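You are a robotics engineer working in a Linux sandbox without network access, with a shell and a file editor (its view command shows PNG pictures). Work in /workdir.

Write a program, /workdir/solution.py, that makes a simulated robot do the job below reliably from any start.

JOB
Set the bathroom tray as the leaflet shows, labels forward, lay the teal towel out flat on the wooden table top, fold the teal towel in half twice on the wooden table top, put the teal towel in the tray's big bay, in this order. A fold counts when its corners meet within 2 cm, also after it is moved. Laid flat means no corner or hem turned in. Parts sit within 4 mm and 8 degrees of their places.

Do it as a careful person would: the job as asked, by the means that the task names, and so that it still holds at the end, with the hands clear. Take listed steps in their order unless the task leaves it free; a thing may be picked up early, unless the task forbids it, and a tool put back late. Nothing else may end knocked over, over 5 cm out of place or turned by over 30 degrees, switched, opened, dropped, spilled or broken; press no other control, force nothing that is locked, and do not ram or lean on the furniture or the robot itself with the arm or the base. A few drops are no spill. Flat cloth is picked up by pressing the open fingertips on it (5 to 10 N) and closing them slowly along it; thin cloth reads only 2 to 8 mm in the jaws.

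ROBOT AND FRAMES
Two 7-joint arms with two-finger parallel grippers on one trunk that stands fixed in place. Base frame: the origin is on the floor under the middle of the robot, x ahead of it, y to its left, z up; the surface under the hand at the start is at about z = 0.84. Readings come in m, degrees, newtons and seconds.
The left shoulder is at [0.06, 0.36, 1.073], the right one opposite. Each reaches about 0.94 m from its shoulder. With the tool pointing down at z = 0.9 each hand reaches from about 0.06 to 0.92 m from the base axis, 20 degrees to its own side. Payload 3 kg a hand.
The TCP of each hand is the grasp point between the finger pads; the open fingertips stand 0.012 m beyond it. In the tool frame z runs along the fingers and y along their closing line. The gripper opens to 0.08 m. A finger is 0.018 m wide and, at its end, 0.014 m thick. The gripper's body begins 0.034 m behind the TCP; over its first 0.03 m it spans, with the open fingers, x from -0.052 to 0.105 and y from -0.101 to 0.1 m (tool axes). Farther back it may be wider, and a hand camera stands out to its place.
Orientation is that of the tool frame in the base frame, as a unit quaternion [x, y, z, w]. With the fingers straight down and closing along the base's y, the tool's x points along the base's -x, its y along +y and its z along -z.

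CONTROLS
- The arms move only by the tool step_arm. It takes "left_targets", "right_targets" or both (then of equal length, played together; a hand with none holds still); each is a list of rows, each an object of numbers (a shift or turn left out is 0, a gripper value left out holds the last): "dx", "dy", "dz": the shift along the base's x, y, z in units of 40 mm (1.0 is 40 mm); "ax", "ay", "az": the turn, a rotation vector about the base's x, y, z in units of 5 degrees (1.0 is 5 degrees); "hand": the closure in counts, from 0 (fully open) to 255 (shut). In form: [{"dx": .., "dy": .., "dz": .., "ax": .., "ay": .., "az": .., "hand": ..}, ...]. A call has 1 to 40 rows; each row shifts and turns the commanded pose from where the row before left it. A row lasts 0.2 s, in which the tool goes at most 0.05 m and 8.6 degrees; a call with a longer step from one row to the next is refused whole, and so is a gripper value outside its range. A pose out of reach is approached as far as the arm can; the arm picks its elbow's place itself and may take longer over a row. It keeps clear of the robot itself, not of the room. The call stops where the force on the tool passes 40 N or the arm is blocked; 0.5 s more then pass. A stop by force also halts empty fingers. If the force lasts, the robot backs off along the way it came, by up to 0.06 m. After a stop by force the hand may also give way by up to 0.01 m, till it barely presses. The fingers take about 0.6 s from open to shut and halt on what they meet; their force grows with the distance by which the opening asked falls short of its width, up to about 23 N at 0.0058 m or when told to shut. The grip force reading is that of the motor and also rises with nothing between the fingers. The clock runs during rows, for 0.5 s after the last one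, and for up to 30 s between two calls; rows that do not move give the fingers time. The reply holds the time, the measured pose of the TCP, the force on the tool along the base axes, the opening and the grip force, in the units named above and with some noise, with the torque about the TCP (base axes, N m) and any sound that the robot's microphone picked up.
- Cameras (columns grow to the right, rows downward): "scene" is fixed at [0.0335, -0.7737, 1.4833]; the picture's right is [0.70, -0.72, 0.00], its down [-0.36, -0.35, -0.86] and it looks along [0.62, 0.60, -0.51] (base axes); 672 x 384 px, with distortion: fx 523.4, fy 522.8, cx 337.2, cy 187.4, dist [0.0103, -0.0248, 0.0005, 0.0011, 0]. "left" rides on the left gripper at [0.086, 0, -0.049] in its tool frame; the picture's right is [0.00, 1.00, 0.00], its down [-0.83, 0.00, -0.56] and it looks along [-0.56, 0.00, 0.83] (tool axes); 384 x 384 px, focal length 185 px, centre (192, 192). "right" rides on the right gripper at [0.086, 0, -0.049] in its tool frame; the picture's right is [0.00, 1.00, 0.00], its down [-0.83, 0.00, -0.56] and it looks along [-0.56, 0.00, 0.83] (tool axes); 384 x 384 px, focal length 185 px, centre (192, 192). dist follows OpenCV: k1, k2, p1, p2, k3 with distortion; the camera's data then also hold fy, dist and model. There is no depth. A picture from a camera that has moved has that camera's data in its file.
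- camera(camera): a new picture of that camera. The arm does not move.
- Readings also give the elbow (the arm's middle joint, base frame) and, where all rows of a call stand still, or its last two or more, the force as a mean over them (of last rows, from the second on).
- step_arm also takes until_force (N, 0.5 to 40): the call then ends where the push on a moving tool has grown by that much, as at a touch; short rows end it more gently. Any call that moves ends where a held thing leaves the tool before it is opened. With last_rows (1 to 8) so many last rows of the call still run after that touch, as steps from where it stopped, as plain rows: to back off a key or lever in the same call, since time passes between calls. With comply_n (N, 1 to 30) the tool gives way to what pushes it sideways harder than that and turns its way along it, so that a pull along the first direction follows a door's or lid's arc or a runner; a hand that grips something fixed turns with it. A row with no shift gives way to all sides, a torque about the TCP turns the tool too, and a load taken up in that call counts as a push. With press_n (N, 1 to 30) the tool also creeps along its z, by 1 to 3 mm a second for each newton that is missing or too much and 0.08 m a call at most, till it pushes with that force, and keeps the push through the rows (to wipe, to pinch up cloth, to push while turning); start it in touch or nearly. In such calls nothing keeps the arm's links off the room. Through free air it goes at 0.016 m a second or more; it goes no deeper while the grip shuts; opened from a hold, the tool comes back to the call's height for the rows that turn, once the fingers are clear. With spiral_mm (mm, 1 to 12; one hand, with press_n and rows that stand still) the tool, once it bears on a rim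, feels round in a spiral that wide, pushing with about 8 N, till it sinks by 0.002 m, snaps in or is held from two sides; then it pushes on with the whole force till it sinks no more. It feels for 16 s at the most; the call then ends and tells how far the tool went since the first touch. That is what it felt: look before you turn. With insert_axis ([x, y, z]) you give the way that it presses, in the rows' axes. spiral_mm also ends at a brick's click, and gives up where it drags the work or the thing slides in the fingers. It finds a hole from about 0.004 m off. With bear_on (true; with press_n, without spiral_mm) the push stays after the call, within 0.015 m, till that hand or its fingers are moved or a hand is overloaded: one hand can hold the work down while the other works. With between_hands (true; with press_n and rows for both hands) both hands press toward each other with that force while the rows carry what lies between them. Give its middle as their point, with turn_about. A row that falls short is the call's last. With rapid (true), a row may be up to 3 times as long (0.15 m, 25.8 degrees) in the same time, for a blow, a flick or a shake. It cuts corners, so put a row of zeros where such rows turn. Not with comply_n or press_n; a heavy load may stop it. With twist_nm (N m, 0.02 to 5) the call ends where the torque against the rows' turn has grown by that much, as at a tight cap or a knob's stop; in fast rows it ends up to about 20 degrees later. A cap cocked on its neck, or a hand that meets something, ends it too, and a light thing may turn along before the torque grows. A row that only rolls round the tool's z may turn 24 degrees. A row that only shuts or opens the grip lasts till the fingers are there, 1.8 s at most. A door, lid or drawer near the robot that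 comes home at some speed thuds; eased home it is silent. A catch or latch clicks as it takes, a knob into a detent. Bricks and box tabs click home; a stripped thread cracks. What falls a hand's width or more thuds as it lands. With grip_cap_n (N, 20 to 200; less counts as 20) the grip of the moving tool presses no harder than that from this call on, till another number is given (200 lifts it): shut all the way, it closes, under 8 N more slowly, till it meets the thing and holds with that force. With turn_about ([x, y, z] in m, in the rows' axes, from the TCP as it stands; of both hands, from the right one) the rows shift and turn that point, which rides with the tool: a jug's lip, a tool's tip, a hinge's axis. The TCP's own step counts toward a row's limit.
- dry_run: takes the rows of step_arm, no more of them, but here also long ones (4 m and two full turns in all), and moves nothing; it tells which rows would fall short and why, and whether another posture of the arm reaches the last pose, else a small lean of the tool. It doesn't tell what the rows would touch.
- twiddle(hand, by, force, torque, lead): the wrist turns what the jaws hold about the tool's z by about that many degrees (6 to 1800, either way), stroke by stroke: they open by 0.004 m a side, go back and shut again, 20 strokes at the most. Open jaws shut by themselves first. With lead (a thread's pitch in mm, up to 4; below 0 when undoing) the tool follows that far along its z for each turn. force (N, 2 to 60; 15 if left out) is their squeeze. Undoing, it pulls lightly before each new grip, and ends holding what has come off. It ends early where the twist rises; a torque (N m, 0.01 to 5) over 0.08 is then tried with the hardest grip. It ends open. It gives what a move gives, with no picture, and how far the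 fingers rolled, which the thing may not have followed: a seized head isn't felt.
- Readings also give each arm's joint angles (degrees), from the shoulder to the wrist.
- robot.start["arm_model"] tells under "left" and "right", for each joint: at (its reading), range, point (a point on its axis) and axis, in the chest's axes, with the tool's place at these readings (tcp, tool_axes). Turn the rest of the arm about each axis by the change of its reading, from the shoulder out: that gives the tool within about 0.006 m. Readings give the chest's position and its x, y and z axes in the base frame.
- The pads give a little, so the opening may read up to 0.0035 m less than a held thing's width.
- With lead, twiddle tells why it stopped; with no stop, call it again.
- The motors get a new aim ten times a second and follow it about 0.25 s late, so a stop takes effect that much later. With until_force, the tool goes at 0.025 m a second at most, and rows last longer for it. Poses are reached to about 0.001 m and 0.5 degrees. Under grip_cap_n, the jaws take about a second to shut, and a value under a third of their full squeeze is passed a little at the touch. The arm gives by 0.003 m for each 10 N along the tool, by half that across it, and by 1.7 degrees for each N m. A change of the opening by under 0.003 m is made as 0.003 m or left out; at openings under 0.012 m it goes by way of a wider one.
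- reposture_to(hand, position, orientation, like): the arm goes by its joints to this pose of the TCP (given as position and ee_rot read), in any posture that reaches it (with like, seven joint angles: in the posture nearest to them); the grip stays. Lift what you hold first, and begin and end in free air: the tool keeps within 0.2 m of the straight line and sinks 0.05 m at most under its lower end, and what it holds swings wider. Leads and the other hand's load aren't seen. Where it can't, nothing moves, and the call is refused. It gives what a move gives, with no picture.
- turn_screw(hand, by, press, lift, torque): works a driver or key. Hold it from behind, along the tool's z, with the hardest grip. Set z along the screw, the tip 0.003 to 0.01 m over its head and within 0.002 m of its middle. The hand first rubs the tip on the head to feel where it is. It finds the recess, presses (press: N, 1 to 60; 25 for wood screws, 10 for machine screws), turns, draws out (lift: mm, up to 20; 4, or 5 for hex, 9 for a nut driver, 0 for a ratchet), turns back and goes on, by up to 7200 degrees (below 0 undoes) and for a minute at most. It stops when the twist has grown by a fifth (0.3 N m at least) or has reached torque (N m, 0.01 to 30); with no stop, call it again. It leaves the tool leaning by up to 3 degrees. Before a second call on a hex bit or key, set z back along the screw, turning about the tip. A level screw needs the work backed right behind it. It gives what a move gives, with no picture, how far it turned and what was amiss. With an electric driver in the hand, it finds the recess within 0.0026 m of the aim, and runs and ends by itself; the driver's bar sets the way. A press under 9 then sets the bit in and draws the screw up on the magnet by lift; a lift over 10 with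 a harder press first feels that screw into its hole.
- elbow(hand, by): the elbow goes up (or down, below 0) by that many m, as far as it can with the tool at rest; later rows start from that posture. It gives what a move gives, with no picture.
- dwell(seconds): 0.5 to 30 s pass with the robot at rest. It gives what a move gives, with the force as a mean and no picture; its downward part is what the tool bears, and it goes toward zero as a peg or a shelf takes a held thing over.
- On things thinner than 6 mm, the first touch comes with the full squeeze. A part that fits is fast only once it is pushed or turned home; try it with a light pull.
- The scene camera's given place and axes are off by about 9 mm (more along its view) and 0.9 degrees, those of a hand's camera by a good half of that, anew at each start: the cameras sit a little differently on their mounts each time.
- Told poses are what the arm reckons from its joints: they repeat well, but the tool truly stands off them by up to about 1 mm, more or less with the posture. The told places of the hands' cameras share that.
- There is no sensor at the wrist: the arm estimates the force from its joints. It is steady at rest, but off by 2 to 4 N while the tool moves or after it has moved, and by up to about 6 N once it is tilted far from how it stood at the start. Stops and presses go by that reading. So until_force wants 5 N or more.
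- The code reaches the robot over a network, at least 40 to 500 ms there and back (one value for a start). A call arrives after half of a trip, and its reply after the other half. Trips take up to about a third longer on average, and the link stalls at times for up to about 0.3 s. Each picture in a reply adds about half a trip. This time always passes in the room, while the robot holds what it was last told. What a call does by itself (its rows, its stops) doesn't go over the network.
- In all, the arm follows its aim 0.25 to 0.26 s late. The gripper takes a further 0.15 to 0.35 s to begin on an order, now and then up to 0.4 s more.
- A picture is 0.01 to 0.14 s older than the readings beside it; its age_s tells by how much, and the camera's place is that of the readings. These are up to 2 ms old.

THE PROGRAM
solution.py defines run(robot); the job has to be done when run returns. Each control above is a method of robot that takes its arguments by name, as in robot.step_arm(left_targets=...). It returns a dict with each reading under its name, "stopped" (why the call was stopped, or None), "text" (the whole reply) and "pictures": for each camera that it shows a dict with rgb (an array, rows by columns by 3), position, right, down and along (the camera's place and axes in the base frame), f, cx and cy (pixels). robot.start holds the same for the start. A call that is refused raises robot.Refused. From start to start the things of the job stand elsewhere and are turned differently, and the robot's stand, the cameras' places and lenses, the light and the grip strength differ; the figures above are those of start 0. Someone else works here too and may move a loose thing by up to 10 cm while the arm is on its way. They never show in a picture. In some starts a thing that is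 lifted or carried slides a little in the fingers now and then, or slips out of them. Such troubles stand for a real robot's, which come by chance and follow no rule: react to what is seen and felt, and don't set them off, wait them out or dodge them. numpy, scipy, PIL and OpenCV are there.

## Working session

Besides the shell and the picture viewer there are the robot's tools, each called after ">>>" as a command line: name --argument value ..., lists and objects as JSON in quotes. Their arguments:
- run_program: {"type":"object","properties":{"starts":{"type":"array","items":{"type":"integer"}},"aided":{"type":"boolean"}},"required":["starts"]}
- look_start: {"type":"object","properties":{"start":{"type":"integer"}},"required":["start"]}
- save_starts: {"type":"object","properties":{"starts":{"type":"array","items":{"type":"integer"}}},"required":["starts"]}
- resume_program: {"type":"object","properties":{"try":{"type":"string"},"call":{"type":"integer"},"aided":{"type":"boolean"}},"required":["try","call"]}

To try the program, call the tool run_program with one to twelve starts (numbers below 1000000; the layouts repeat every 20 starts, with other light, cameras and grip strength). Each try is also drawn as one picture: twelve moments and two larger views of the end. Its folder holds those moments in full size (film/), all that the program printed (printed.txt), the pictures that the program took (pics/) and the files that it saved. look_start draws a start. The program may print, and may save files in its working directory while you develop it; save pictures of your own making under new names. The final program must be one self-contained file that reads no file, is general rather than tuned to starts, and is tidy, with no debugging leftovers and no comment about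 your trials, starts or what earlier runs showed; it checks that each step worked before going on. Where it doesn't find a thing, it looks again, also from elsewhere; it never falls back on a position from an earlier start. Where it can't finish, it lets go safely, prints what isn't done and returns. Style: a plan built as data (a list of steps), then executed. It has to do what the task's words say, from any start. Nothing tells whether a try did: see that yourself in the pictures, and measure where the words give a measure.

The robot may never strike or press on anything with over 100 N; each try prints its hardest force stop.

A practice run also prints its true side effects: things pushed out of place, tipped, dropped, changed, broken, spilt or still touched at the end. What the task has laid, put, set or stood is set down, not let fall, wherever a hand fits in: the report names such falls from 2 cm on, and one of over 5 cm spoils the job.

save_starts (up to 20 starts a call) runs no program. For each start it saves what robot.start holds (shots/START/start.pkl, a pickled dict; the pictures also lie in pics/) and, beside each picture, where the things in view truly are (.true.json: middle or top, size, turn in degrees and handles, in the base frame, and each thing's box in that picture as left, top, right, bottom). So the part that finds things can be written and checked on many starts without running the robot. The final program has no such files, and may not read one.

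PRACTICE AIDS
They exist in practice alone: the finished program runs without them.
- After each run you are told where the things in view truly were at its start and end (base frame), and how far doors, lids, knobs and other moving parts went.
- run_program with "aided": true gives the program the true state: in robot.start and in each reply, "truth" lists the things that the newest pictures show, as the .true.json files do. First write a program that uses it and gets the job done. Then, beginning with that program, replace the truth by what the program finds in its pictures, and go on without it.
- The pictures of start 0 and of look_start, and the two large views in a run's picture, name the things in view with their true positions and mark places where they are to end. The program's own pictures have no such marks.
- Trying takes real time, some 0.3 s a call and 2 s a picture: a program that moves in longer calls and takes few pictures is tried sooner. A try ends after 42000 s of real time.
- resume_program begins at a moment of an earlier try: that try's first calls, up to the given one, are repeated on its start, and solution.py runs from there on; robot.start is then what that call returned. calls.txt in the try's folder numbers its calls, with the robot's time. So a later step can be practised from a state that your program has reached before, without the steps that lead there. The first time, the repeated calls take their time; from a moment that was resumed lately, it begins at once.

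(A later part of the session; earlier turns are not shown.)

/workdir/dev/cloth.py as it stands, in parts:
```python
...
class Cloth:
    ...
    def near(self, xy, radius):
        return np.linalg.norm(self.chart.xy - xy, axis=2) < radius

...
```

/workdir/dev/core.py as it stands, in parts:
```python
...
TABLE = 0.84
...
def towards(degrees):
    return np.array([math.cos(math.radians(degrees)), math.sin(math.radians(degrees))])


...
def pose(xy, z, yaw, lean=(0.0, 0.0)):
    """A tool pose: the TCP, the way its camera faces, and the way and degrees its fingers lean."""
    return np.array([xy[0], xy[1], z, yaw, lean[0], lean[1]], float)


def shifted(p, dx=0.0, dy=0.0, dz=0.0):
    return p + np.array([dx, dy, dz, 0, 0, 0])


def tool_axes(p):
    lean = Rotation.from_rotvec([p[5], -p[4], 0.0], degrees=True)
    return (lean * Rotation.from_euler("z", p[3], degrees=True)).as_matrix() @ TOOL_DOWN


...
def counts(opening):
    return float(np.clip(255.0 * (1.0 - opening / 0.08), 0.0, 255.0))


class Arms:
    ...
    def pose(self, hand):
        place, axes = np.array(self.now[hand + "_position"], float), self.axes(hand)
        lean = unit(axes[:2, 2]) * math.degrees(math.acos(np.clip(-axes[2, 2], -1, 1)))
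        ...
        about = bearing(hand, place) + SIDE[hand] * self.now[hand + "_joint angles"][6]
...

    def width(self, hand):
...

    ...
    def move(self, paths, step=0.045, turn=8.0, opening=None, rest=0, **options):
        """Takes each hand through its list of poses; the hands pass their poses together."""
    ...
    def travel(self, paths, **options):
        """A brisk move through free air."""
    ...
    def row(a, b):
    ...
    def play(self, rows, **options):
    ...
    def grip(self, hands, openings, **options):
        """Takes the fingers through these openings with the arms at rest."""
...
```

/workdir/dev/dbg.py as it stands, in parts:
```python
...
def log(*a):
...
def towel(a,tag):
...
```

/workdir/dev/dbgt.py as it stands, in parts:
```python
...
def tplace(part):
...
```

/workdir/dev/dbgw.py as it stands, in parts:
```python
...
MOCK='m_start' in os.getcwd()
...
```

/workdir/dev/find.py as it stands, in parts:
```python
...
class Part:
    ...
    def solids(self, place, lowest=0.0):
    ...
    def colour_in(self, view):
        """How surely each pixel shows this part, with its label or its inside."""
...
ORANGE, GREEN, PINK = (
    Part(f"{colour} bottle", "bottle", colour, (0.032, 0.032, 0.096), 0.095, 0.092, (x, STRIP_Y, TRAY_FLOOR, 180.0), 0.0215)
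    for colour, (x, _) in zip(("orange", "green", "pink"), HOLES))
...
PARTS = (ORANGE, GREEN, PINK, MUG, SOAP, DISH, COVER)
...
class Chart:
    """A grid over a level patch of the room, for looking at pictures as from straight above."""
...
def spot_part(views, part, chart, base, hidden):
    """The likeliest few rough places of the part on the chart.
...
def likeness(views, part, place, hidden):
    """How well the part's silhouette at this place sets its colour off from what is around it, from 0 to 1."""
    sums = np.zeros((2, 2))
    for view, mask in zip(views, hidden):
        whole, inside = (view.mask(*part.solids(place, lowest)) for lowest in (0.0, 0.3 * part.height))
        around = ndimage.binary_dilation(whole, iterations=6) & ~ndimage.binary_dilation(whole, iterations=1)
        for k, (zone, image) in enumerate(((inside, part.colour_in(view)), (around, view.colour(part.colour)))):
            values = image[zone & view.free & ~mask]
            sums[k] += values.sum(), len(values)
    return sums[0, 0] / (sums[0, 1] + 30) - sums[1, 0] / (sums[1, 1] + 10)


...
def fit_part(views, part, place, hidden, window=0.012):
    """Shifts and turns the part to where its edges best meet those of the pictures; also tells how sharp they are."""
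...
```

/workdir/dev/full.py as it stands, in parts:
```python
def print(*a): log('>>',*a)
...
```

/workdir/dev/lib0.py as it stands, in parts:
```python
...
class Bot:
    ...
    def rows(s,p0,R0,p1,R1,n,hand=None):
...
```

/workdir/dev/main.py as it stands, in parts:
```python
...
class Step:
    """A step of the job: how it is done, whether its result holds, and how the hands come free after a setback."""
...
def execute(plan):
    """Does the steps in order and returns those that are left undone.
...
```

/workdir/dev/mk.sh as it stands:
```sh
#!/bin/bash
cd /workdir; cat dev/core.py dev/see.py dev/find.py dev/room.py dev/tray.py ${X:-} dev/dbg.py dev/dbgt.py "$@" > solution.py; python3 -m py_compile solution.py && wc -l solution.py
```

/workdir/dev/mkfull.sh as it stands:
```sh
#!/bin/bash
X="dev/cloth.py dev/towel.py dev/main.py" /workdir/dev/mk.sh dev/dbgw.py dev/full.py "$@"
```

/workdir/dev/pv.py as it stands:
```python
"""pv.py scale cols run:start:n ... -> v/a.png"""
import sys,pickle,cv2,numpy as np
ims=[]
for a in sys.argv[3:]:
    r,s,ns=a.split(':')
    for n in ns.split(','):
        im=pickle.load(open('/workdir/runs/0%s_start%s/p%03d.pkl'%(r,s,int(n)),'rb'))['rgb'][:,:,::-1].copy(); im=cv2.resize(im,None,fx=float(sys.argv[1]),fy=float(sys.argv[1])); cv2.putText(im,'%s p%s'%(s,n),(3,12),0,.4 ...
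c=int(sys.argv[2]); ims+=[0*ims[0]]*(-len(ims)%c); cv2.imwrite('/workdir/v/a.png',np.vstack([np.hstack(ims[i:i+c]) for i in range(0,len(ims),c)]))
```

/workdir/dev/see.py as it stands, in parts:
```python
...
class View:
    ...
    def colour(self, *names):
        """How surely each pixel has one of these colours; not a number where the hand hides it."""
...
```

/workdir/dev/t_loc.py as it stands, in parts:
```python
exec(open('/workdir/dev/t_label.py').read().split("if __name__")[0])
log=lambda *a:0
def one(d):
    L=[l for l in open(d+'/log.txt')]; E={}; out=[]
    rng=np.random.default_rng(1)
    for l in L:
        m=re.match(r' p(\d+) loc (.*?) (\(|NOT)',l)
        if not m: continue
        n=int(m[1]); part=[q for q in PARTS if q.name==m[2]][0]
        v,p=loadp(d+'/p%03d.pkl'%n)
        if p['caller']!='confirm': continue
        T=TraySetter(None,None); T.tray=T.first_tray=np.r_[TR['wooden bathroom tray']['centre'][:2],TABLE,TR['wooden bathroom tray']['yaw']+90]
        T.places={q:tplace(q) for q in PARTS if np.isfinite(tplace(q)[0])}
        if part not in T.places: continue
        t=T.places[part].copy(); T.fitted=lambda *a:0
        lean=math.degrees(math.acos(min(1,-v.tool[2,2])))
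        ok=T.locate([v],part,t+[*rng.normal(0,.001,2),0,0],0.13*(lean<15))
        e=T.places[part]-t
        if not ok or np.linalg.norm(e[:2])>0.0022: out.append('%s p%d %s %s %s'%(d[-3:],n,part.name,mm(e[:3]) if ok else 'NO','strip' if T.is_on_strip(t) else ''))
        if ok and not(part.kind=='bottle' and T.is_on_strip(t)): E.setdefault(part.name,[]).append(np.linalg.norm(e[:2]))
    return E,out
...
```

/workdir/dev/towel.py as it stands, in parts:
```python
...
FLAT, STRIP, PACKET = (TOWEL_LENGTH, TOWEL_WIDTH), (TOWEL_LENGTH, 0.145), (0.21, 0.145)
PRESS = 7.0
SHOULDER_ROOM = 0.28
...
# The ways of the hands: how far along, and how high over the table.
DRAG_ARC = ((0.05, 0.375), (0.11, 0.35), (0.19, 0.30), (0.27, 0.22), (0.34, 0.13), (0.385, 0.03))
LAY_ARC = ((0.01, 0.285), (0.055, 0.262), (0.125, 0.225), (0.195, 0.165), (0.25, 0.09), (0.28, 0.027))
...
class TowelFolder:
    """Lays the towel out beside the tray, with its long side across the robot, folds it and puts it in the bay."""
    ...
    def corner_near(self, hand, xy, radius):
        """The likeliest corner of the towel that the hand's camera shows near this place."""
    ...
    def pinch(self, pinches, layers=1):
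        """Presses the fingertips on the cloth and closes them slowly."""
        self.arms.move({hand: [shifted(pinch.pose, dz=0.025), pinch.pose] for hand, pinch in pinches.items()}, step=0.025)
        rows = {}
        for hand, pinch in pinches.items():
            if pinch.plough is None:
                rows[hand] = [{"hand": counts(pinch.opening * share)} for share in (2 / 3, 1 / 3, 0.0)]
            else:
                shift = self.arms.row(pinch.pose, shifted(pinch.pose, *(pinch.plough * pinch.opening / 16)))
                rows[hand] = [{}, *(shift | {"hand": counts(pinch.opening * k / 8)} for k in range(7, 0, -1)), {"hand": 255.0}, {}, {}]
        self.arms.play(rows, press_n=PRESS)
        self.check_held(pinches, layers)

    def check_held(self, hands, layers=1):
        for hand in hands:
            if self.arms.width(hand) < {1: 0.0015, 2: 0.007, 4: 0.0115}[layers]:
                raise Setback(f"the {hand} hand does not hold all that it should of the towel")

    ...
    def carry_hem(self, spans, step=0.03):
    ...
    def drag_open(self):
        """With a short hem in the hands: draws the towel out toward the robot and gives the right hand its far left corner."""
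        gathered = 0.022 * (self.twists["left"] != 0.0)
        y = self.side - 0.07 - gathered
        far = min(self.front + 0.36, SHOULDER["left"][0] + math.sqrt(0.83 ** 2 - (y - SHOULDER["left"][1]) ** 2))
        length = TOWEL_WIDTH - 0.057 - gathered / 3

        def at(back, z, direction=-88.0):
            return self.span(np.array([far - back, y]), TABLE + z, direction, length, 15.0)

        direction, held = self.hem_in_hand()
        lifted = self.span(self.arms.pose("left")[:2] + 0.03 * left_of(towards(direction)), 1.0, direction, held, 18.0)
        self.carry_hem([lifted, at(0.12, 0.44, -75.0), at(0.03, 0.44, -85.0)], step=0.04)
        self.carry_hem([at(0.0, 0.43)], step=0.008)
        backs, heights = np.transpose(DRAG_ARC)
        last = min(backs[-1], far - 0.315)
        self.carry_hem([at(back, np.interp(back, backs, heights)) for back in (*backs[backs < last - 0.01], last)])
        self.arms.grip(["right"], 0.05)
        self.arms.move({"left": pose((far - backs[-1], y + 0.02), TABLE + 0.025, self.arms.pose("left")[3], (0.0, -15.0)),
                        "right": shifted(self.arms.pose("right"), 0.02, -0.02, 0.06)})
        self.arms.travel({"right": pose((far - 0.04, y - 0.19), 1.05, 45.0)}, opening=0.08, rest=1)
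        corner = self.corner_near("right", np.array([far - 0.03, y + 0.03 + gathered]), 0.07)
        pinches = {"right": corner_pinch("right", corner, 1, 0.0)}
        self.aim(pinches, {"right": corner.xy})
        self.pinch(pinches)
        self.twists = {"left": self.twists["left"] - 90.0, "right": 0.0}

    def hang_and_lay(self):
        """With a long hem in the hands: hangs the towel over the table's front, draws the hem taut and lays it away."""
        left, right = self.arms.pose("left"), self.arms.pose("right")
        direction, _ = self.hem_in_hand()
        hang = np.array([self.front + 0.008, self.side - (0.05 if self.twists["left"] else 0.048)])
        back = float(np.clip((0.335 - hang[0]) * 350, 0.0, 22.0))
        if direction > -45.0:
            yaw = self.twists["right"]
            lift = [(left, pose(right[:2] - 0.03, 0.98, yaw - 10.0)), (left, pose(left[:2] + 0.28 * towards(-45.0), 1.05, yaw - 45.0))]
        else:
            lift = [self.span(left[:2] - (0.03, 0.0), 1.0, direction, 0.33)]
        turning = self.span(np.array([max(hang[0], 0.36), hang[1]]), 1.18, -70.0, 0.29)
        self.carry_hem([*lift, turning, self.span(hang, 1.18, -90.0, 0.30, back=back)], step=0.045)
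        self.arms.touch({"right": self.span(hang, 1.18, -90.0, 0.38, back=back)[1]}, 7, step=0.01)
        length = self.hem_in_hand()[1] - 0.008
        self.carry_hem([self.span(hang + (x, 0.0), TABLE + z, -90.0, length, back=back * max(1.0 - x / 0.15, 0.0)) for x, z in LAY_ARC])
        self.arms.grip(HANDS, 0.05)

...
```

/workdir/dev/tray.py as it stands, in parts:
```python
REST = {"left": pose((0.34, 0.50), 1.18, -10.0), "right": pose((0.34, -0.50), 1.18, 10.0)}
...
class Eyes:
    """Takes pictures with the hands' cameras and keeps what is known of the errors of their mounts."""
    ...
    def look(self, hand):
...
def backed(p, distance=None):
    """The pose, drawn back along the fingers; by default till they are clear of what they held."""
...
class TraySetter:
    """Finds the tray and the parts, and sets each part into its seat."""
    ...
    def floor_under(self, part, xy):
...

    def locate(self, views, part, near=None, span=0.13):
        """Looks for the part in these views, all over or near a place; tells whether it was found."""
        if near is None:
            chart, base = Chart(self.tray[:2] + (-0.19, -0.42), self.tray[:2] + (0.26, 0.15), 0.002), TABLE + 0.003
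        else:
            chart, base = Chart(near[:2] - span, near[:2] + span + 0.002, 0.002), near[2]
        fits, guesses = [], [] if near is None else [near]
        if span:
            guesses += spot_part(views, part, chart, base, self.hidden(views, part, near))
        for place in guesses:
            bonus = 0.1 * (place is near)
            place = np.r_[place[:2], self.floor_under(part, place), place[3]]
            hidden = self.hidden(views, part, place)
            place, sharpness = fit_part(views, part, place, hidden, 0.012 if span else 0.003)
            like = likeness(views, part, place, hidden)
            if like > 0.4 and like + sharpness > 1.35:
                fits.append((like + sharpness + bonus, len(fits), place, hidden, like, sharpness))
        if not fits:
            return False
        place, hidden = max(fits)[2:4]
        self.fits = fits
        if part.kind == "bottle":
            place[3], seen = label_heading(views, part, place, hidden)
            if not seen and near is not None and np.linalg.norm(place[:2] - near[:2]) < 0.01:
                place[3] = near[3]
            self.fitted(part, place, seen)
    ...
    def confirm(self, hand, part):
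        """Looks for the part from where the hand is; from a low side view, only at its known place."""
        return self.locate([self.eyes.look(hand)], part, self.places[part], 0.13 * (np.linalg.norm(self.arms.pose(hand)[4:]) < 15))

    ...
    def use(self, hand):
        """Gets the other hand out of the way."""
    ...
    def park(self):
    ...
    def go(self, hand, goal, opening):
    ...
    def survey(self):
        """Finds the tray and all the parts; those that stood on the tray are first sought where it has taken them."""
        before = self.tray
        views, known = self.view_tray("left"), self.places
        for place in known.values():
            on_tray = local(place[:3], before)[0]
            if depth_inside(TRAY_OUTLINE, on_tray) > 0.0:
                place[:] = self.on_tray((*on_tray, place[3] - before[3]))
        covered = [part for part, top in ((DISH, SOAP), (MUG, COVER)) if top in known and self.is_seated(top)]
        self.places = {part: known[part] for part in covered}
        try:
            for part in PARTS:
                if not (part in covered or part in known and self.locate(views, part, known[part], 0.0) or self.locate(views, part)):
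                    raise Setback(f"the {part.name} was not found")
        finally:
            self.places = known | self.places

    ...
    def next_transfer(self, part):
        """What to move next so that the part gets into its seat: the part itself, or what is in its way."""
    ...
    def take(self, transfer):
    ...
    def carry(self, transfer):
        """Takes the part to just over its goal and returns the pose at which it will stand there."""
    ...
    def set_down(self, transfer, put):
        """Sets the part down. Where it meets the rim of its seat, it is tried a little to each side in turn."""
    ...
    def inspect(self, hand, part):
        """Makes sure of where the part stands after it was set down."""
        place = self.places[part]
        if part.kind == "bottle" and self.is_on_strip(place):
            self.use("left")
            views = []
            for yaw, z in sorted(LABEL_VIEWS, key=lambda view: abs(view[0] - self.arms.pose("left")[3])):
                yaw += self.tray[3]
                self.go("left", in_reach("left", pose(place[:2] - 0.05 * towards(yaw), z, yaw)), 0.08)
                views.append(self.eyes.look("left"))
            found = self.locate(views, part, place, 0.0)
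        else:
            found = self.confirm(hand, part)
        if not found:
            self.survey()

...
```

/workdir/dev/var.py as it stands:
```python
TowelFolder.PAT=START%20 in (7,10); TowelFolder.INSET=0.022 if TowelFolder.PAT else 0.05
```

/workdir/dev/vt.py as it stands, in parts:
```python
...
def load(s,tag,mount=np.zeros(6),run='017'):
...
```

```bash
cd /workdir; for s in 510 514 516; do echo == $s; sed -n '/TRANSFER right soap dish/,/done: set the soap dish/p' runs/030_start$s/log.txt | grep -vE "^tray |JOINTS|RAISE|straighten|bottle|mug|loc soap \(" | sed -E 's/  landed //; s/cost [0-9.]+ //' | tr '\n' '|' | cut -c1-1300; echo; grep "^tray " runs/030_start$s/log.txt | head -2 | cut -c1-140; done; python3 - <<'E'
import pickle
for s in (510,514,516):
    p=pickle.load(open(f'/workdir/runs/030_start{s}/p005.pkl','rb')); t=p['truth']['wooden bathroom tray']; print(s,t['centre'],t['yaw'])
E
```

```text
== 510
t240 TRANSFER right soap dish yaw -10->90 lean 0 to (-104 98 22)|  took w 0.0457 [-0.2, 0.7, 0.0, 0.1, 0.0, 0.0]|  p38 inhand (0 -1 0) 0 w 0.0457|[0.0, 0.0] 5.2|[2.3, 0.0] 4.9|[1.1, 2.0] 5.4|[-1.1, 2.0] 5.3|[-2.3, 0.0] 5.2|[-1.1, -2.0] 4.2|[1.1, -2.0] 5|[3.5, 2.0] 5.1|[0.0, 4.0] 4.2|[-3.5, 2.0] 5.6|[-3.5, -2.0] 5|[0.0, -4.0] 4.9|[3.5, -2.0] 5|[4.8, 0.0] 4.9|[2.4, 4.2] 4.8|[-2.4, 4.2] 4.9|[-4.8, 0.0] 4.6|[-2.4, -4.2] 4.5|[2.4, -4.2] 4.8|>> setback: set the soap dish: the soap dish does not go into its place|   at [340, 499, 1180, -10, 0, 0] [404, 254, 888, 90, 0, 0] 0.0797 0.0457| p43 loc soap dish (1 0 0) 0 q0.90/1.61| p44 loc soap dish (-1 1 0) 0 q0.79/1.56|t345 TRANSFER right soap dish yaw -10->90 lean 0 to (-104 98 22)|  took w 0.0457 [0.2, 0.7, -0.3, 0.1, 0.2, -0.0]|  p45 inhand (0 -1 0) 0 w 0.0457|[0.0, 0.0] -0.6| p46 loc soap dish (0 -1 0)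 0 q0.96/1.59|>> done: set the soap dish|

tray left [0.5057, 0.1588, 0.84, 0.2758] [0.0005, 0.0007, 0.0037, 0.001, 0.011, -0.0021]
tray right [0.5056, 0.1601, 0.84, 0.1938] [-0.0001, 0.0009, -0.0076, 0.005, -0.0026, -0.0082]
== 514
t190 TRANSFER right soap dish yaw -10->90 lean 0 to (-104 98 22)|  took w 0.0456 [-0.6, -0.3, 0.3, 0.0, -0.1, 0.4]|  p35 inhand (0 -2 0) 0 TILT1 w 0.0456|[0.0, 0.0] 4.9|[2.3, 0.0] 5.2|[1.1, 2.0] 5.3|[-1.1, 2.0] 5.3|[-2.3, 0.0] 5.4|[-1.1, -2.0] -0.7| p36 loc soap dish NOT FOUND| p40 loc soap dish (2 0 0) -0 q0.89/1.80|>> done: set the soap dish|

tray left [0.4565, 0.1091, 0.84, -0.3297] [0.0038, 0.0017, 0.0058, -0.0021, 0.0076, 0.0019]
tray right [0.4545, 0.1092, 0.84, 0.0176] [-0.0018, 0.0036, -0.0028, 0.0004, 0.003, -0.0099]
== 516
t242 TRANSFER right soap dish yaw -10->90 lean 0 to (-104 98 22)|  took w 0.0456 [0.0, -0.3, -0.6, 0.4, 0.2, -0.2]|  p39 inhand (1 1 8) 0 w 0.0452|[0.0, 0.0] 7.5|[2.3, 0.0] 13.4|[0.0, 0.0] 7.5| p40 loc soap dish (0 0 0) 0 q0.95/1.71|>> done: set the soap dish|

tray left [0.4555, -0.0408, 0.84, -0.454] [-0.0015, -0.002, 0.0015, -0.0109, -0.0119, 0.0028]
tray right [0.4555, -0.0388, 0.84, 0.1154] [-0.0008, 0.0006, -0.0019, 0.0073, 0.0008, -0.0048]
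510 [0.505, 0.16, 0.855] -90.0
514 [0.455, 0.11, 0.855] -90.0
516 [0.455, -0.04, 0.855] -90.0
```

```bash
cd /workdir; python3 - <<'E'
import re
def sub(f,a,b,n=1):
    s=open(f).read(); assert s.count(a)>=1,(f,a); open(f,'w').write(s.replace(a,b) if n==0 else s.replace(a,b,n))
# ---- tray: confirm only at the known place, cap colour for bottles
sub('dev/find.py','''    sums = np.zeros((2, 2))
    for view, mask in zip(views, hidden):
        whole, inside = (view.mask(*part.solids(place, lowest)) for lowest in (0.0, 0.3 * part.height))
        around = ndimage.binary_dilation(whole, iterations=6) & ~ndimage.binary_dilation(whole, iterations=1)
        for k, (zone, image) in enumerate(((inside, part.colour_in(view)), (around, view.colour(part.colour)))):
            values = image[zone & view.free & ~mask]
            sums[k] += values.sum(), len(values)
    return sums[0, 0] / (sums[0, 1] + 30) - sums[1, 0] / (sums[1, 1] + 10)
''','''    sums = np.zeros((3, 2))
    for view, mask in zip(views, hidden):
        whole, inside = (view.mask(*part.solids(place, lowest)) for lowest in (0.0, 0.3 * part.height))
        around = ndimage.binary_dilation(whole, iterations=6) & ~ndimage.binary_dilation(whole, iterations=1)
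        own, cap = view.colour(part.colour), view.mask(part.solids(place)[-1])
        for k, (zone, image) in enumerate(((inside, part.colour_in(view)), (cap, own), (around, own))):
            values = image[zone & view.free & ~mask]
            sums[k] += values.sum(), len(values)
    inside, cap, around = sums[:, 0] / (sums[:, 1] + (30, 10, 10))
    return (min(inside, 1.5 * cap) if part.kind == "bottle" else inside) - around
''')
sub('dev/tray.py','''    def locate(self, views, part, near=None, span=0.13):
        """Looks for the part in these views, all over or near a place; tells whether it was found."""
        if near is None:
            chart, base = Chart(self.tray[:2] + (-0.19, -0.42), self.tray[:2] + (0.26, 0.15), 0.002), TABLE + 0.003
        else:
            chart, base = Chart(near[:2] - span, near[:2] + span + 0.002, 0.002), near[2]
        fits, guesses = [], [] if near is None else [near]
        if span:
            guesses += spot_part(views, part, chart, base, self.hidden(views, part, near))
        for place in guesses:
            bonus = 0.1 * (place is near)
            place = np.r_[place[:2], self.floor_under(part, place), place[3]]
            hidden = self.hidden(views, part, place)
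            place, sharpness = fit_part(views, part, place, hidden, 0.012 if span else 0.003)
            like = likeness(views, part, place, hidden)
            if like > 0.4 and like + sharpness > 1.35:
                fits.append((like + sharpness + bonus, len(fits), place, hidden, like, sharpness))
''','''    def locate(self, views, part, near=None, window=0.012):
        """Looks for the part in these views, all over or within a window round a place; tells whether it was found."""
        chart, fits = Chart(self.tray[:2] + (-0.19, -0.42), self.tray[:2] + (0.26, 0.15), 0.002), []
        for place in spot_part(views, part, chart, TABLE + 0.003, self.hidden(views, part)) if near is None else [near]:
            place = np.r_[place[:2], self.floor_under(part, place), place[3]]
            hidden = self.hidden(views, part, place)
            place, sharpness = fit_part(views, part, place, hidden, window)
            like = likeness(views, part, place, hidden)
            if like > 0.4 and like + sharpness > 1.35:
                fits.append((like + sharpness, len(fits), place, hidden, like, sharpness))
''')
sub('dev/tray.py','''        """Looks for the part from where the hand is; from a low side view, only at its known place."""
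        return self.locate([self.eyes.look(hand)], part, self.places[part], 0.13 * (np.linalg.norm(self.arms.pose(hand)[4:]) < 15))''',
'''        """Looks for the part at its known place, from where the hand is."""
        from_above = np.linalg.norm(self.arms.pose(hand)[4:]) < 15.0
        return self.locate([self.eyes.look(hand)], part, self.places[part], 0.012 if from_above else 0.003)''')
sub('dev/tray.py','self.locate(views, part, known[part], 0.0)','self.locate(views, part, known[part], 0.003)')
sub('dev/tray.py','self.locate(views, part, place, 0.0)','self.locate(views, part, place, 0.003)')
sub('dev/t_loc.py','0.13*(lean<15)','.012 if lean<15 else .003')
sub('dev/t_loc.py',"log=lambda *a:0","log=lambda *a:0\nimport builtins; print=builtins.print")
# ---- towel
T='dev/towel.py'
sub(T,'DRAG_ARC = ((0.05, 0.375), (0.11, 0.35), (0.19, 0.30), (0.27, 0.22), (0.34, 0.13), (0.385, 0.03))','DRAG_ARC = ((0.04, 0.395), (0.13, 0.375), (0.20, 0.335), (0.28, 0.27), (0.33, 0.21))')
sub(T,'0.83 ** 2','0.88 ** 2')
sub(T,'''        last = min(backs[-1], far - 0.315)
        self.carry_hem([at(back, np.interp(back, backs, heights)) for back in (*backs[backs < last - 0.01], last)])
        self.arms.grip(["right"], 0.05)
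        self.arms.move({"left": pose((far - backs[-1], y + 0.02), TABLE + 0.025, self.arms.pose("left")[3], (0.0, -15.0)),
                        "right": shifted(self.arms.pose("right"), 0.02, -0.02, 0.06)})
        self.arms.travel({"right": pose((far - 0.04, y - 0.19), 1.05, 45.0)}, opening=0.08, rest=1)
        corner = self.corner_near("right", np.array([far - 0.03, y + 0.03 + gathered]), 0.07)
''','''        last = far - max(self.front + 0.03, 0.315)
        brush = [at(back, np.interp(back, backs, heights)) for back in (*backs[backs < last - 0.01], last)]
        self.carry_hem([*brush, at(last, 0.05)])
        self.arms.grip(["right"], 0.05)
        self.arms.move({"left": pose((max(far - 0.41, 0.2), y + 0.02), TABLE + 0.025, self.arms.pose("left")[3], (0.0, -15.0)),
                        "right": shifted(self.arms.pose("right"), 0.02, -0.02, 0.06)})
        expected = np.array([far - 0.09, y + 0.03 + gathered])
        self.arms.travel({"right": pose(expected - (0.0, 0.09), 1.05, 45.0)}, opening=0.08, rest=1)
        corner = self.corner_near("right", expected, 0.09)
''')
sub(T,'''            yaw = self.twists["right"]
            lift = [(left, pose(right[:2] - 0.03, 0.98, yaw - 10.0)), (left, pose(left[:2] + 0.28 * towards(-45.0), 1.05, yaw - 45.0))]
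''','''            yaw, ahead = self.twists["right"], shifted(left, max(0.28 - left[0], 0.0), 0.0, 0.02)
            lift = [(left, pose(right[:2] - (0.0, 0.03), 0.98, yaw - 10.0)), (ahead, pose(ahead[:2] + 0.28 * towards(-45.0), 1.05, yaw - 45.0))]
''')
sub(T,'''                rows[hand] = [{"hand": counts(pinch.opening * share)} for share in (2 / 3, 1 / 3, 0.0)]
''','''                sink = abs(tool_axes(pinch.pose)[2, 1]) * pinch.opening / 8
                shift = self.arms.row(pinch.pose, shifted(pinch.pose, dz=-sink))
                rows[hand] = [{}, *(shift | {"hand": counts(pinch.opening * k / 4)} for k in range(3, -1, -1)), {}, {}]
''')
sub(T,'''        self.arms.play(rows, press_n=PRESS)
        self.check_held(pinches, layers)
''','''        self.arms.play(rows, press_n=PRESS)
        self.check_held(pinches, layers, 0.003)
''')
sub(T,'''    def check_held(self, hands, layers=1):
        for hand in hands:
            if self.arms.width(hand) < {1: 0.0015, 2: 0.007, 4: 0.0115}[layers]:''','''    def check_held(self, hands, layers=1, least=0.0015):
        for hand in hands:
            if self.arms.width(hand) < {1: least, 2: 0.007, 4: 0.0115}[layers]:''')
sub(T,'PRESS = 7.0','PRESS = 8.0')
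E
grep -n "def fit_held" dev/find.py; dev/mkfull.sh dev/var.py; for r in 23 30; do python3 dev/t_loc.py $r 2>&1 | tail -14; done
```

```text
283:def fit_held(view, part, place, facing):
1909 solution.py
408 p45 mug cover (1 -2 1) strip
416 p49 soap dish (1 2 0) strip
416 p50 soap (1 3 0) 
416 p61 soap (1 2 0) strip
416 p70 soap (1 2 0) strip
416 p76 mug (1 2 0) strip
418 p35 soap dish (-1 2 0) 
orange bottle 11 median 1.3 max 2.1
green bottle 10 median 1.4 max 1.9
pink bottle 12 median 1.2 max 1.7
mug 28 median 1.1 max 2.3
soap dish 22 median 1.6 max 2.5
soap 30 median 1.1 max 3.1
mug cover 26 median 0.9 max 2.2
507 p17 green bottle NO 
507 p22 green bottle NO 
507 p23 green bottle NO 
507 p24 green bottle NO 
507 p30 green bottle NO 
510 p57 mug cover (2 -1 1) strip
514 p36 soap dish NO strip
orange bottle 4 median 1.3 max 1.8
green bottle 4 median 1.3 max 1.9
pink bottle 7 median 0.9 max 1.4
mug 13 median 0.7 max 1.7
soap dish 6 median 1.2 max 2.2
soap 6 median 1.2 max 1.4
mug cover 10 median 0.6 max 2.3
```

```bash
cd /workdir; python3 dev/pv.py 1.2 3 30:507:17,22 30:514:36; grep -vE "^tray |JOINTS|landed" runs/030_start507/log.txt | sed -n '/p17 /,/p23 /p' | cut -c1-120 | head -12
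```

```text
 p17 loc green bottle NOT FOUND
 p21 loc orange bottle (1 1 0) 3 q0.60/0.93
   unseen
 p21 loc green bottle (-48 -111 17) -137 TILT70 q0.70/0.71
 p21 loc pink bottle (1 1 0) -3 q0.86/1.01
 p21 loc mug (2 2 0) q0.69/1.30
 p21 loc soap (1 1 0) -0 q0.85/1.52
 p21 loc soap dish (1 1 0) 0 q0.86/1.59
 p21 loc mug cover (1 1 0) q0.93/1.73
   unseen
 p22 loc green bottle (-62 -111 17) -158 TILT70 q0.77/0.74
   unseen
```

View /workdir/v/a.png

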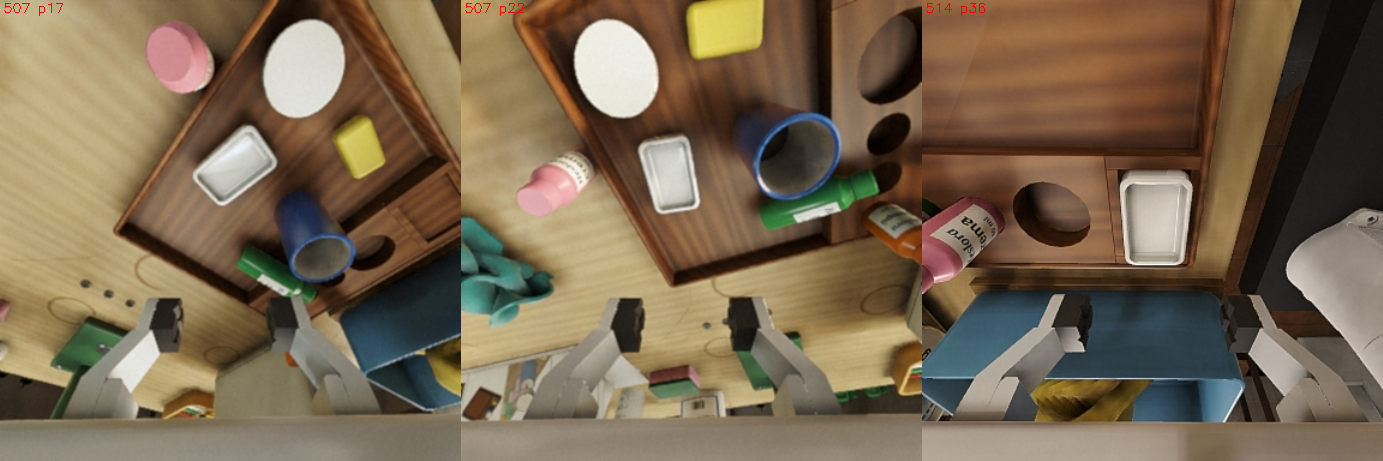

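```bash
cd /workdir; grep -lE "^tray left" runs/*_start{20,22,35,48,100,116,300,408,416,28,68,8,15,16,55,56}/log.txt 2>/dev/null | while read f; do echo -n "$f:$(grep -c '^tray right' $f) "; done; cat > dev/e21.py <<'E'
import re,glob
def restore(a):
    E=Eyes(a); T=TraySetter(a,E); W=TowelFolder(a,E,T); T.busy='left'
    for f in sorted(glob.glob('/workdir/runs/0[2-9]*_start%d/log.txt'%START)):
        for l in open(f):
            if l.startswith('tray '):
                h=l.split()[1]; t,m=[np.array(eval(x)) for x in re.findall(r'\[[^\]]*\]',l)]
                if h not in E.mounts: E.mounts[h]=m; T.tray=T.first_tray=t
    T.places={p:tplace(p) for p in PARTS}
    return E,T,W
def make_plan(setter,folder):
    return [Step("lay the towel flat", folder.lay_flat, folder.lies_flat, folder.let_go, 2),
        Step("fold the towel once", folder.fold_once, folder.lies_folded_once, folder.let_go, 1),
        Step("fold the towel again", folder.fold_twice, folder.lies_folded_twice, folder.let_go, 2),
        Step("put the towel in the bay", folder.stow, folder.lies_folded_twice, folder.let_go, 2)]
@guarded
def run(a):
    E,T,W=restore(a); log('CHECK')
    a.travel(REST)
    if not MOCK:
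        t=T.next_transfer(ORANGE); T.use(t.hand); T.go(t.hand,backed(t.take.pose),t.part.opening); T.take(t); T.set_down(t,T.carry(t)); T.park()
    else: E.mounts['right']=np.zeros(6)
    _on=T.on_tray; T.on_tray=lambda p: _on(p)-((0.0,0.31,0.006,0.0) if p[3]==180.0 else 0.0)
    execute(make_plan(T,W)); log('END')
E
dev/mkfull.sh dev/var.py dev/e21.py; for s in 20 116; do python3 dev/mock.py $s; cut -c1-120 /tmp/m_start$s/log.txt | grep -E ">>|RAISE|Trace|Error|SETBACK" | head -12; done
```

```text
runs/025_start20/log.txt:1 runs/027_start22/log.txt:1 runs/025_start35/log.txt:1 runs/024_start48/log.txt:1 runs/025_start48/log.txt:1 runs/027_start100/log.txt:1 runs/027_start116/log.txt:1 runs/018_start300/log.txt:0 runs/021_start300/log.txt:0 runs/023_start300/log.txt:1 runs/023_start408/log.txt:1 runs/023_start416/log.txt:1 runs/025_start416/log.txt:1 runs/024_start28/log.txt:0 runs/024_start68/log.txt:0 runs/024_start8/log.txt:1 1933 solution.py
mock ok, sim time 94
>> done: lay the towel flat
>> done: fold the towel once
   RAISE ['<module>:34', 'run:1827', 'run:1933', 'execute:1772']
>> setback: fold the towel again: it did not come out right
   RAISE ['<module>:34', 'run:1827', 'run:1933', 'execute:1772']
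>> setback: put the towel in the bay: it did not come out right
mock ok, sim time 94
>> done: lay the towel flat
>> done: fold the towel once
   RAISE ['<module>:34', 'run:1827', 'run:1933', 'execute:1772']
>> setback: fold the towel again: it did not come out right
   RAISE ['<module>:34', 'run:1827', 'run:1933', 'execute:1772']
>> setback: put the towel in the bay: it did not come out right
```

```bash
cd /workdir; echo 'TowelFolder.PAT=START in (20,48); TowelFolder.INSET=0.022 if TowelFolder.PAT else 0.05' > dev/var.py; dev/mkfull.sh dev/var.py dev/e21.py
```

```text
1933 solution.py
```

>>> run_program --starts '[20,22,48,116]' --aided true

```text
start 20: the program ran to its end; ended at 121 s after 60 calls; force stops 0; side effects: none; picture: runs/031_start20/film.png
truly, at the start (base frame, m): shampoo refill middle [0.64, 0.005, 0.894], turned -60.0 degrees; shower gel refill middle [0.64, 0.12, 0.894], turned -125.0 degrees; body lotion refill middle [0.64, 0.062, 0.894], turned -70.0 degrees; tooth mug middle [0.55, 0.11, 0.887], turned -90.0 degrees; china soap dish middle [0.555, 0.018, 0.856], turned -10.0 degrees; lemon soap middle [0.467, 0.095, 0.856], turned -102.0 degrees; mug cover middle [0.465, 0.01, 0.854], turned -90.0 degrees; teal towel middle [0.561, -0.287, 0.86], its own corners [[0.641, -0.198, 0.843], [0.567, -0.272, 0.843], [0.389, -0.252, 0.843], [0.569, -0.449, 0.843]], 35% lying open; wooden table top top [0.795, -0.3, 0.84], turned -90.0 degrees; tray's big bay top [0.555, 0.064, 0.846], turned -90.0 degrees; wooden bathroom tray middle [0.555, 0.11, 0.855], turned -90.0 degrees; stud press lever middle [0.906, 0.06, 1.162], turned to -0.0 degrees (shut 0.0, open 38.0); film sleeve middle [0.7, -0.6, 0.84], its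 own corners [[0.76, -0.68, 0.84], [0.76, -0.52, 0.84], [0.64, -0.52, 0.84], [0.64, -0.68, 0.84]], 100% lying open; bathroom tray leaflet middle [0.895, -0.425, 0.973], turned -90.0 degrees; face towel middle [0.82, 0.38, 1.039], its own corners [[0.952, 0.314, 1.037], [0.951, 0.319, 1.042], [0.69, 0.32, 1.043], [0.691, 0.316, 1.037]], 52% lying open; laundry scale pan middle [0.82, 0.38, 1.035], slid to 0.0003 (shut 0.0, open 0.03)
truly, at the end (base frame, m): shampoo refill middle [0.581, 0.207, 0.894], turned -90.0 degrees; shower gel refill middle [0.64, 0.12, 0.894], turned -125.0 degrees; body lotion refill middle [0.64, 0.062, 0.894], turned -70.0 degrees; tooth mug middle [0.55, 0.11, 0.887], turned -90.0 degrees; china soap dish middle [0.555, 0.018, 0.856], turned -10.0 degrees; lemon soap middle [0.467, 0.095, 0.856], turned -102.0 degrees; mug cover middle [0.465, 0.01, 0.854], turned -90.0 degrees; teal towel middle [0.636, -0.277, 0.846], its own corners [[0.701, -0.489, 0.857], [0.704, -0.477, 0.844], [0.712, -0.073, 0.843], [0.712, -0.081, 0.86]], 51% lying open; wooden table top top [0.795, -0.3, 0.84], turned -90.0 degrees; tray's big bay top [0.555, 0.064, 0.846], turned -90.0 degrees; press stud middle [0.83, -0.03, 0.842], turned 90.0 degrees; press stud middle [0.83, 0.075, 0.842], turned 90.0 degrees; wooden bathroom tray middle [0.555, 0.11, 0.855], turned -90.0 degrees; sponge middle [0.98, -0.15, 0.856]; stud press ram middle [0.955, 0.06, 0.986], slid to -0.0 (shut 0.0, open 0.046); small blue tub middle [0.509, 0.411, 0.894], turned -90.0 degrees
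truly, parts that move: stud press lever turns from 0 (shut) to 38 (open) degrees: -0 at the start, -0 to -0 on the way, -0 at the end; laundry scale pan slides from 0 (shut) to 30 (open) mm: 0.3 at the start, 0.3 to 0.3 on the way, 0.3 at the end; stud press ram slides from 0 (shut) to 46 (open) mm: -0 at the start, -0 to -0 on the way, -0 at the end; spray bottle trigger turns from 0 (shut) to 20 (open) degrees: -0 at the start, -0 to -0 on the way, -0 at the end

start 22: the program ran to its end; ended at 293 s after 134 calls; force stops 0; side effects: none; picture: runs/031_start22/film.png
truly, at the start (base frame, m): shampoo refill middle [0.54, -0.095, 0.894], turned -60.0 degrees; shower gel refill middle [0.54, 0.02, 0.894], turned -125.0 degrees; body lotion refill middle [0.54, -0.038, 0.894], turned -70.0 degrees; tooth mug middle [0.466, 0.023, 0.887], turned -28.0 degrees; china soap dish middle [0.455, -0.082, 0.856], turned -10.0 degrees; lemon soap middle [0.367, -0.005, 0.856], turned -102.0 degrees; mug cover middle [0.365, -0.09, 0.854], turned -90.0 degrees; teal towel middle [0.461, -0.387, 0.86], its own corners [[0.541, -0.298, 0.843], [0.467, -0.372, 0.843], [0.289, -0.352, 0.843], [0.469, -0.549, 0.843]], 35% lying open; wooden table top top [0.695, -0.4, 0.84], turned -90.0 degrees; tray's big bay top [0.455, -0.036, 0.846], turned -90.0 degrees; stud press lever middle [0.806, -0.04, 1.162], turned to -0.0 degrees (shut 0.0, open 38.0); wooden bathroom tray middle [0.455, 0.01, 0.855], turned -90.0 degrees; stud press ram middle [0.855, -0.04, 0.986], slid to -0.0 (shut 0.0, open 0.046); face towel middle [0.72, 0.28, 1.039], its own corners [[0.852, 0.214, 1.037], [0.851, 0.219, 1.042], [0.59, 0.22, 1.043], [0.591, 0.216, 1.037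]], 52% lying open; laundry scale pan middle [0.72, 0.28, 1.035], slid to 0.0003 (shut 0.0, open 0.03); press stud middle [0.73, -0.025, 0.842], turned 90.0 degrees
truly, at the end (base frame, m): shampoo refill middle [0.48, 0.108, 0.894], turned -90.0 degrees; shower gel refill middle [0.54, 0.02, 0.894], turned -125.0 degrees; body lotion refill middle [0.54, -0.038, 0.894], turned -70.0 degrees; tooth mug middle [0.466, 0.023, 0.887], turned -28.0 degrees; china soap dish middle [0.455, -0.082, 0.856], turned -10.0 degrees; lemon soap middle [0.367, -0.005, 0.856], turned -102.0 degrees; mug cover middle [0.365, -0.09, 0.854], turned -90.0 degrees; teal towel middle [0.51, -0.488, 0.852], its own corners [[0.583, -0.596, 0.852], [0.585, -0.583, 0.846], [0.567, -0.579, 0.862], [0.574, -0.589, 0.856]], 27% lying open; wooden table top top [0.695, -0.4, 0.84], turned -90.0 degrees; tray's big bay top [0.455, -0.036, 0.846], turned -90.0 degrees; small cream tub middle [0.426, 0.504, 0.902], turned -90.0 degrees; yellow t-shirt middle [0.418, 0.307, 0.89], its own corners (two of the hem, then the upper outer ends) [[0.41, 0.387, 0.858], [0.421, 0.315, 0.857], [0.32, 0.258, 0.857], [0.494, 0.362, 0.857]], the middle of its top edge [0.394, 0.22, 0.864], 20% lying open; bathroom tray leaflet middle [0.795, -0.525, 0.973], turned -90.0 degrees; small blue tub middle [0.409, 0.311, 0.894], turned -90.0 degrees; stud press lever middle [0.806, -0.04, 1.162], turned to -0.0 degrees (shut 0.0, open 38.0); lid middle [0.97, -0.5, 1.009], turned -90.0 degrees
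truly, parts that move: stud press lever turns from 0 (shut) to 38 (open) degrees: -0 at the start, -0 to -0 on the way, -0 at the end; stud press ram slides from 0 (shut) to 46 (open) mm: -0 at the start, -0 to -0 on the way, -0 at the end; laundry scale pan slides from 0 (shut) to 30 (open) mm: 0.3 at the start, 0.3 to 0.3 on the way, 0.3 at the end; spray bottle trigger turns from 0 (shut) to 20 (open) degrees: -0 at the start, -0 to -0 on the way, -0 at the end

start 48: the program ran to its end; ended at 128 s after 61 calls; force stops 0; side effects: none; picture: runs/031_start48/film.png
truly, at the start (base frame, m): shampoo refill middle [0.54, -0.045, 0.894], turned -60.0 degrees; shower gel refill middle [0.514, 0.067, 0.894], turned 22.0 degrees; body lotion refill middle [0.54, 0.012, 0.894], turned -70.0 degrees; tooth mug middle [0.45, 0.06, 0.887], turned -90.0 degrees; china soap dish middle [0.455, -0.032, 0.856], turned -10.0 degrees; lemon soap middle [0.367, 0.045, 0.856], turned -102.0 degrees; mug cover middle [0.365, -0.04, 0.854], turned -90.0 degrees; teal towel middle [0.461, -0.337, 0.86], its own corners [[0.541, -0.248, 0.843], [0.467, -0.322, 0.843], [0.289, -0.302, 0.843], [0.469, -0.499, 0.843]], 35% lying open; wooden table top top [0.695, -0.35, 0.84], turned -90.0 degrees; tray's big bay top [0.455, 0.014, 0.846], turned -90.0 degrees; wooden bathroom tray middle [0.455, 0.06, 0.855], turned -90.0 degrees; yellow t-shirt middle [0.418, 0.357, 0.89], its own corners (two of the hem, then the upper outer ends) [[0.41, 0.437, 0.858], [0.421, 0.365, 0.857], [0.32, 0.308, 0.857], [0.494, 0.412, 0.857]], the middle of its top edge [0.394, 0.27, 0.864], 20% lying open; bathroom tray leaflet middle [0.795, -0.475, 0.973], turned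 -90.0 degrees
truly, at the end (base frame, m): shampoo refill middle [0.482, 0.16, 0.894], turned -90.0 degrees; shower gel refill middle [0.514, 0.067, 0.894], turned 22.0 degrees; body lotion refill middle [0.54, 0.012, 0.894], turned -70.0 degrees; tooth mug middle [0.45, 0.06, 0.887], turned -90.0 degrees; china soap dish middle [0.455, -0.032, 0.856], turned -10.0 degrees; lemon soap middle [0.367, 0.045, 0.856], turned -102.0 degrees; mug cover middle [0.365, -0.04, 0.854], turned -90.0 degrees; teal towel middle [0.529, -0.323, 0.846], its own corners [[0.596, -0.531, 0.855], [0.597, -0.527, 0.843], [0.609, -0.118, 0.843], [0.608, -0.123, 0.858]], 52% lying open; wooden table top top [0.695, -0.35, 0.84], turned -90.0 degrees; tray's big bay top [0.455, 0.014, 0.846], turned -90.0 degrees; press stud middle [0.73, -0.08, 0.842], turned 90.0 degrees; press stud middle [0.73, -0.01, 0.842], turned 90.0 degrees; press stud middle [0.73, 0.025, 0.842], turned 90.0 degrees; wooden bathroom tray middle [0.455, 0.06, 0.855], turned -90.0 degrees; yellow t-shirt middle [0.418, 0.357, 0.89], its own corners (two of the hem, then the upper outer ends) [[0.41, 0.437, 0.858], [0.421, 0.365, 0.857], [0.32, 0.308, 0.857], [0.494, 0.412, 0.857]], the middle of its top edge [0.394, 0.27, 0.864], 20% lying open; sponge middle [0.88, -0.2, 0.856]
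truly, parts that move: laundry scale pan slides from 0 (shut) to 30 (open) mm: 0.3 at the start, 0.3 to 0.3 on the way, 0.3 at the end; stud press lever turns from 0 (shut) to 38 (open) degrees: -0 at the start, -0 to -0 on the way, -0 at the end; stud press ram slides from 0 (shut) to 46 (open) mm: -0 at the start, -0 to -0 on the way, -0 at the end; spray bottle trigger turns from 0 (shut) to 20 (open) degrees: -0 at the start, -0 to -0 on the way, -0 at the end

start 116: the program ran to its end; ended at 58 s after 35 calls; force stops 0; side effects: none; picture: runs/031_start116/film.png
truly, at the start (base frame, m): shampoo refill middle [0.54, -0.145, 0.894], turned -60.0 degrees; shower gel refill middle [0.521, -0.028, 0.894], turned 88.0 degrees; body lotion refill middle [0.54, -0.088, 0.894], turned -70.0 degrees; tooth mug middle [0.45, -0.04, 0.887], turned -90.0 degrees; china soap dish middle [0.455, -0.132, 0.856], turned -10.0 degrees; lemon soap middle [0.367, -0.055, 0.856], turned -102.0 degrees; mug cover middle [0.365, -0.14, 0.854], turned -90.0 degrees; teal towel middle [0.461, -0.437, 0.86], its own corners [[0.541, -0.348, 0.843], [0.467, -0.422, 0.843], [0.289, -0.402, 0.843], [0.469, -0.599, 0.843]], 35% lying open; wooden table top top [0.695, -0.45, 0.84], turned -90.0 degrees; tray's big bay top [0.455, -0.086, 0.846], turned -90.0 degrees; small cream tub middle [0.422, 0.451, 0.902], turned -90.0 degrees; yellow t-shirt middle [0.418, 0.257, 0.89], its own corners (two of the hem, then the upper outer ends) [[0.41, 0.337, 0.858], [0.421, 0.265, 0.857], [0.32, 0.208, 0.857], [0.494, 0.312, 0.857]], the middle of its top edge [0.394, 0.17, 0.864], 20% lying open; small blue tub middle [0.409, 0.261, 0.894], turned -90.0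 degrees; face towel middle [0.72, 0.23, 1.039], its own corners [[0.852, 0.164, 1.037], [0.851, 0.169, 1.042], [0.59, 0.17, 1.043], [0.591, 0.166, 1.037]], 52% lying open; laundry scale pan middle [0.72, 0.23, 1.035], slid to 0.0003 (shut 0.0, open 0.03); laundry scale middle [0.716, 0.23, 0.915], turned -90.0 degrees
truly, at the end (base frame, m): shampoo refill middle [0.48, 0.059, 0.894], turned -90.0 degrees; shower gel refill middle [0.521, -0.028, 0.894], turned 88.0 degrees; body lotion refill middle [0.54, -0.088, 0.894], turned -70.0 degrees; tooth mug middle [0.45, -0.04, 0.887], turned -90.0 degrees; china soap dish middle [0.455, -0.132, 0.856], turned -10.0 degrees; lemon soap middle [0.367, -0.055, 0.856], turned -102.0 degrees; mug cover middle [0.365, -0.14, 0.854], turned -90.0 degrees; teal towel middle [0.461, -0.441, 0.859], its own corners [[0.541, -0.348, 0.843], [0.467, -0.422, 0.843], [0.283, -0.425, 0.843], [0.477, -0.618, 0.843]], 37% lying open; wooden table top top [0.695, -0.45, 0.84], turned -90.0 degrees; tray's big bay top [0.455, -0.086, 0.846], turned -90.0 degrees; film sleeve middle [0.6, -0.75, 0.84], its own corners [[0.66, -0.83, 0.84], [0.66, -0.67, 0.84], [0.54, -0.67, 0.84], [0.54, -0.83, 0.84]], 100% lying open; bathroom tray leaflet middle [0.795, -0.575, 0.973], turned -90.0 degrees
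truly, parts that move: laundry scale pan slides from 0 (shut) to 30 (open) mm: 0.3 at the start, 0.3 to 0.3 on the way, 0.3 at the end; stud press lever turns from 0 (shut) to 38 (open) degrees: -0 at the start, -0 to -0 on the way, -0 at the end; stud press ram slides from 0 (shut) to 46 (open) mm: -0 at the start, -0 to -0 on the way, -0 at the end
```

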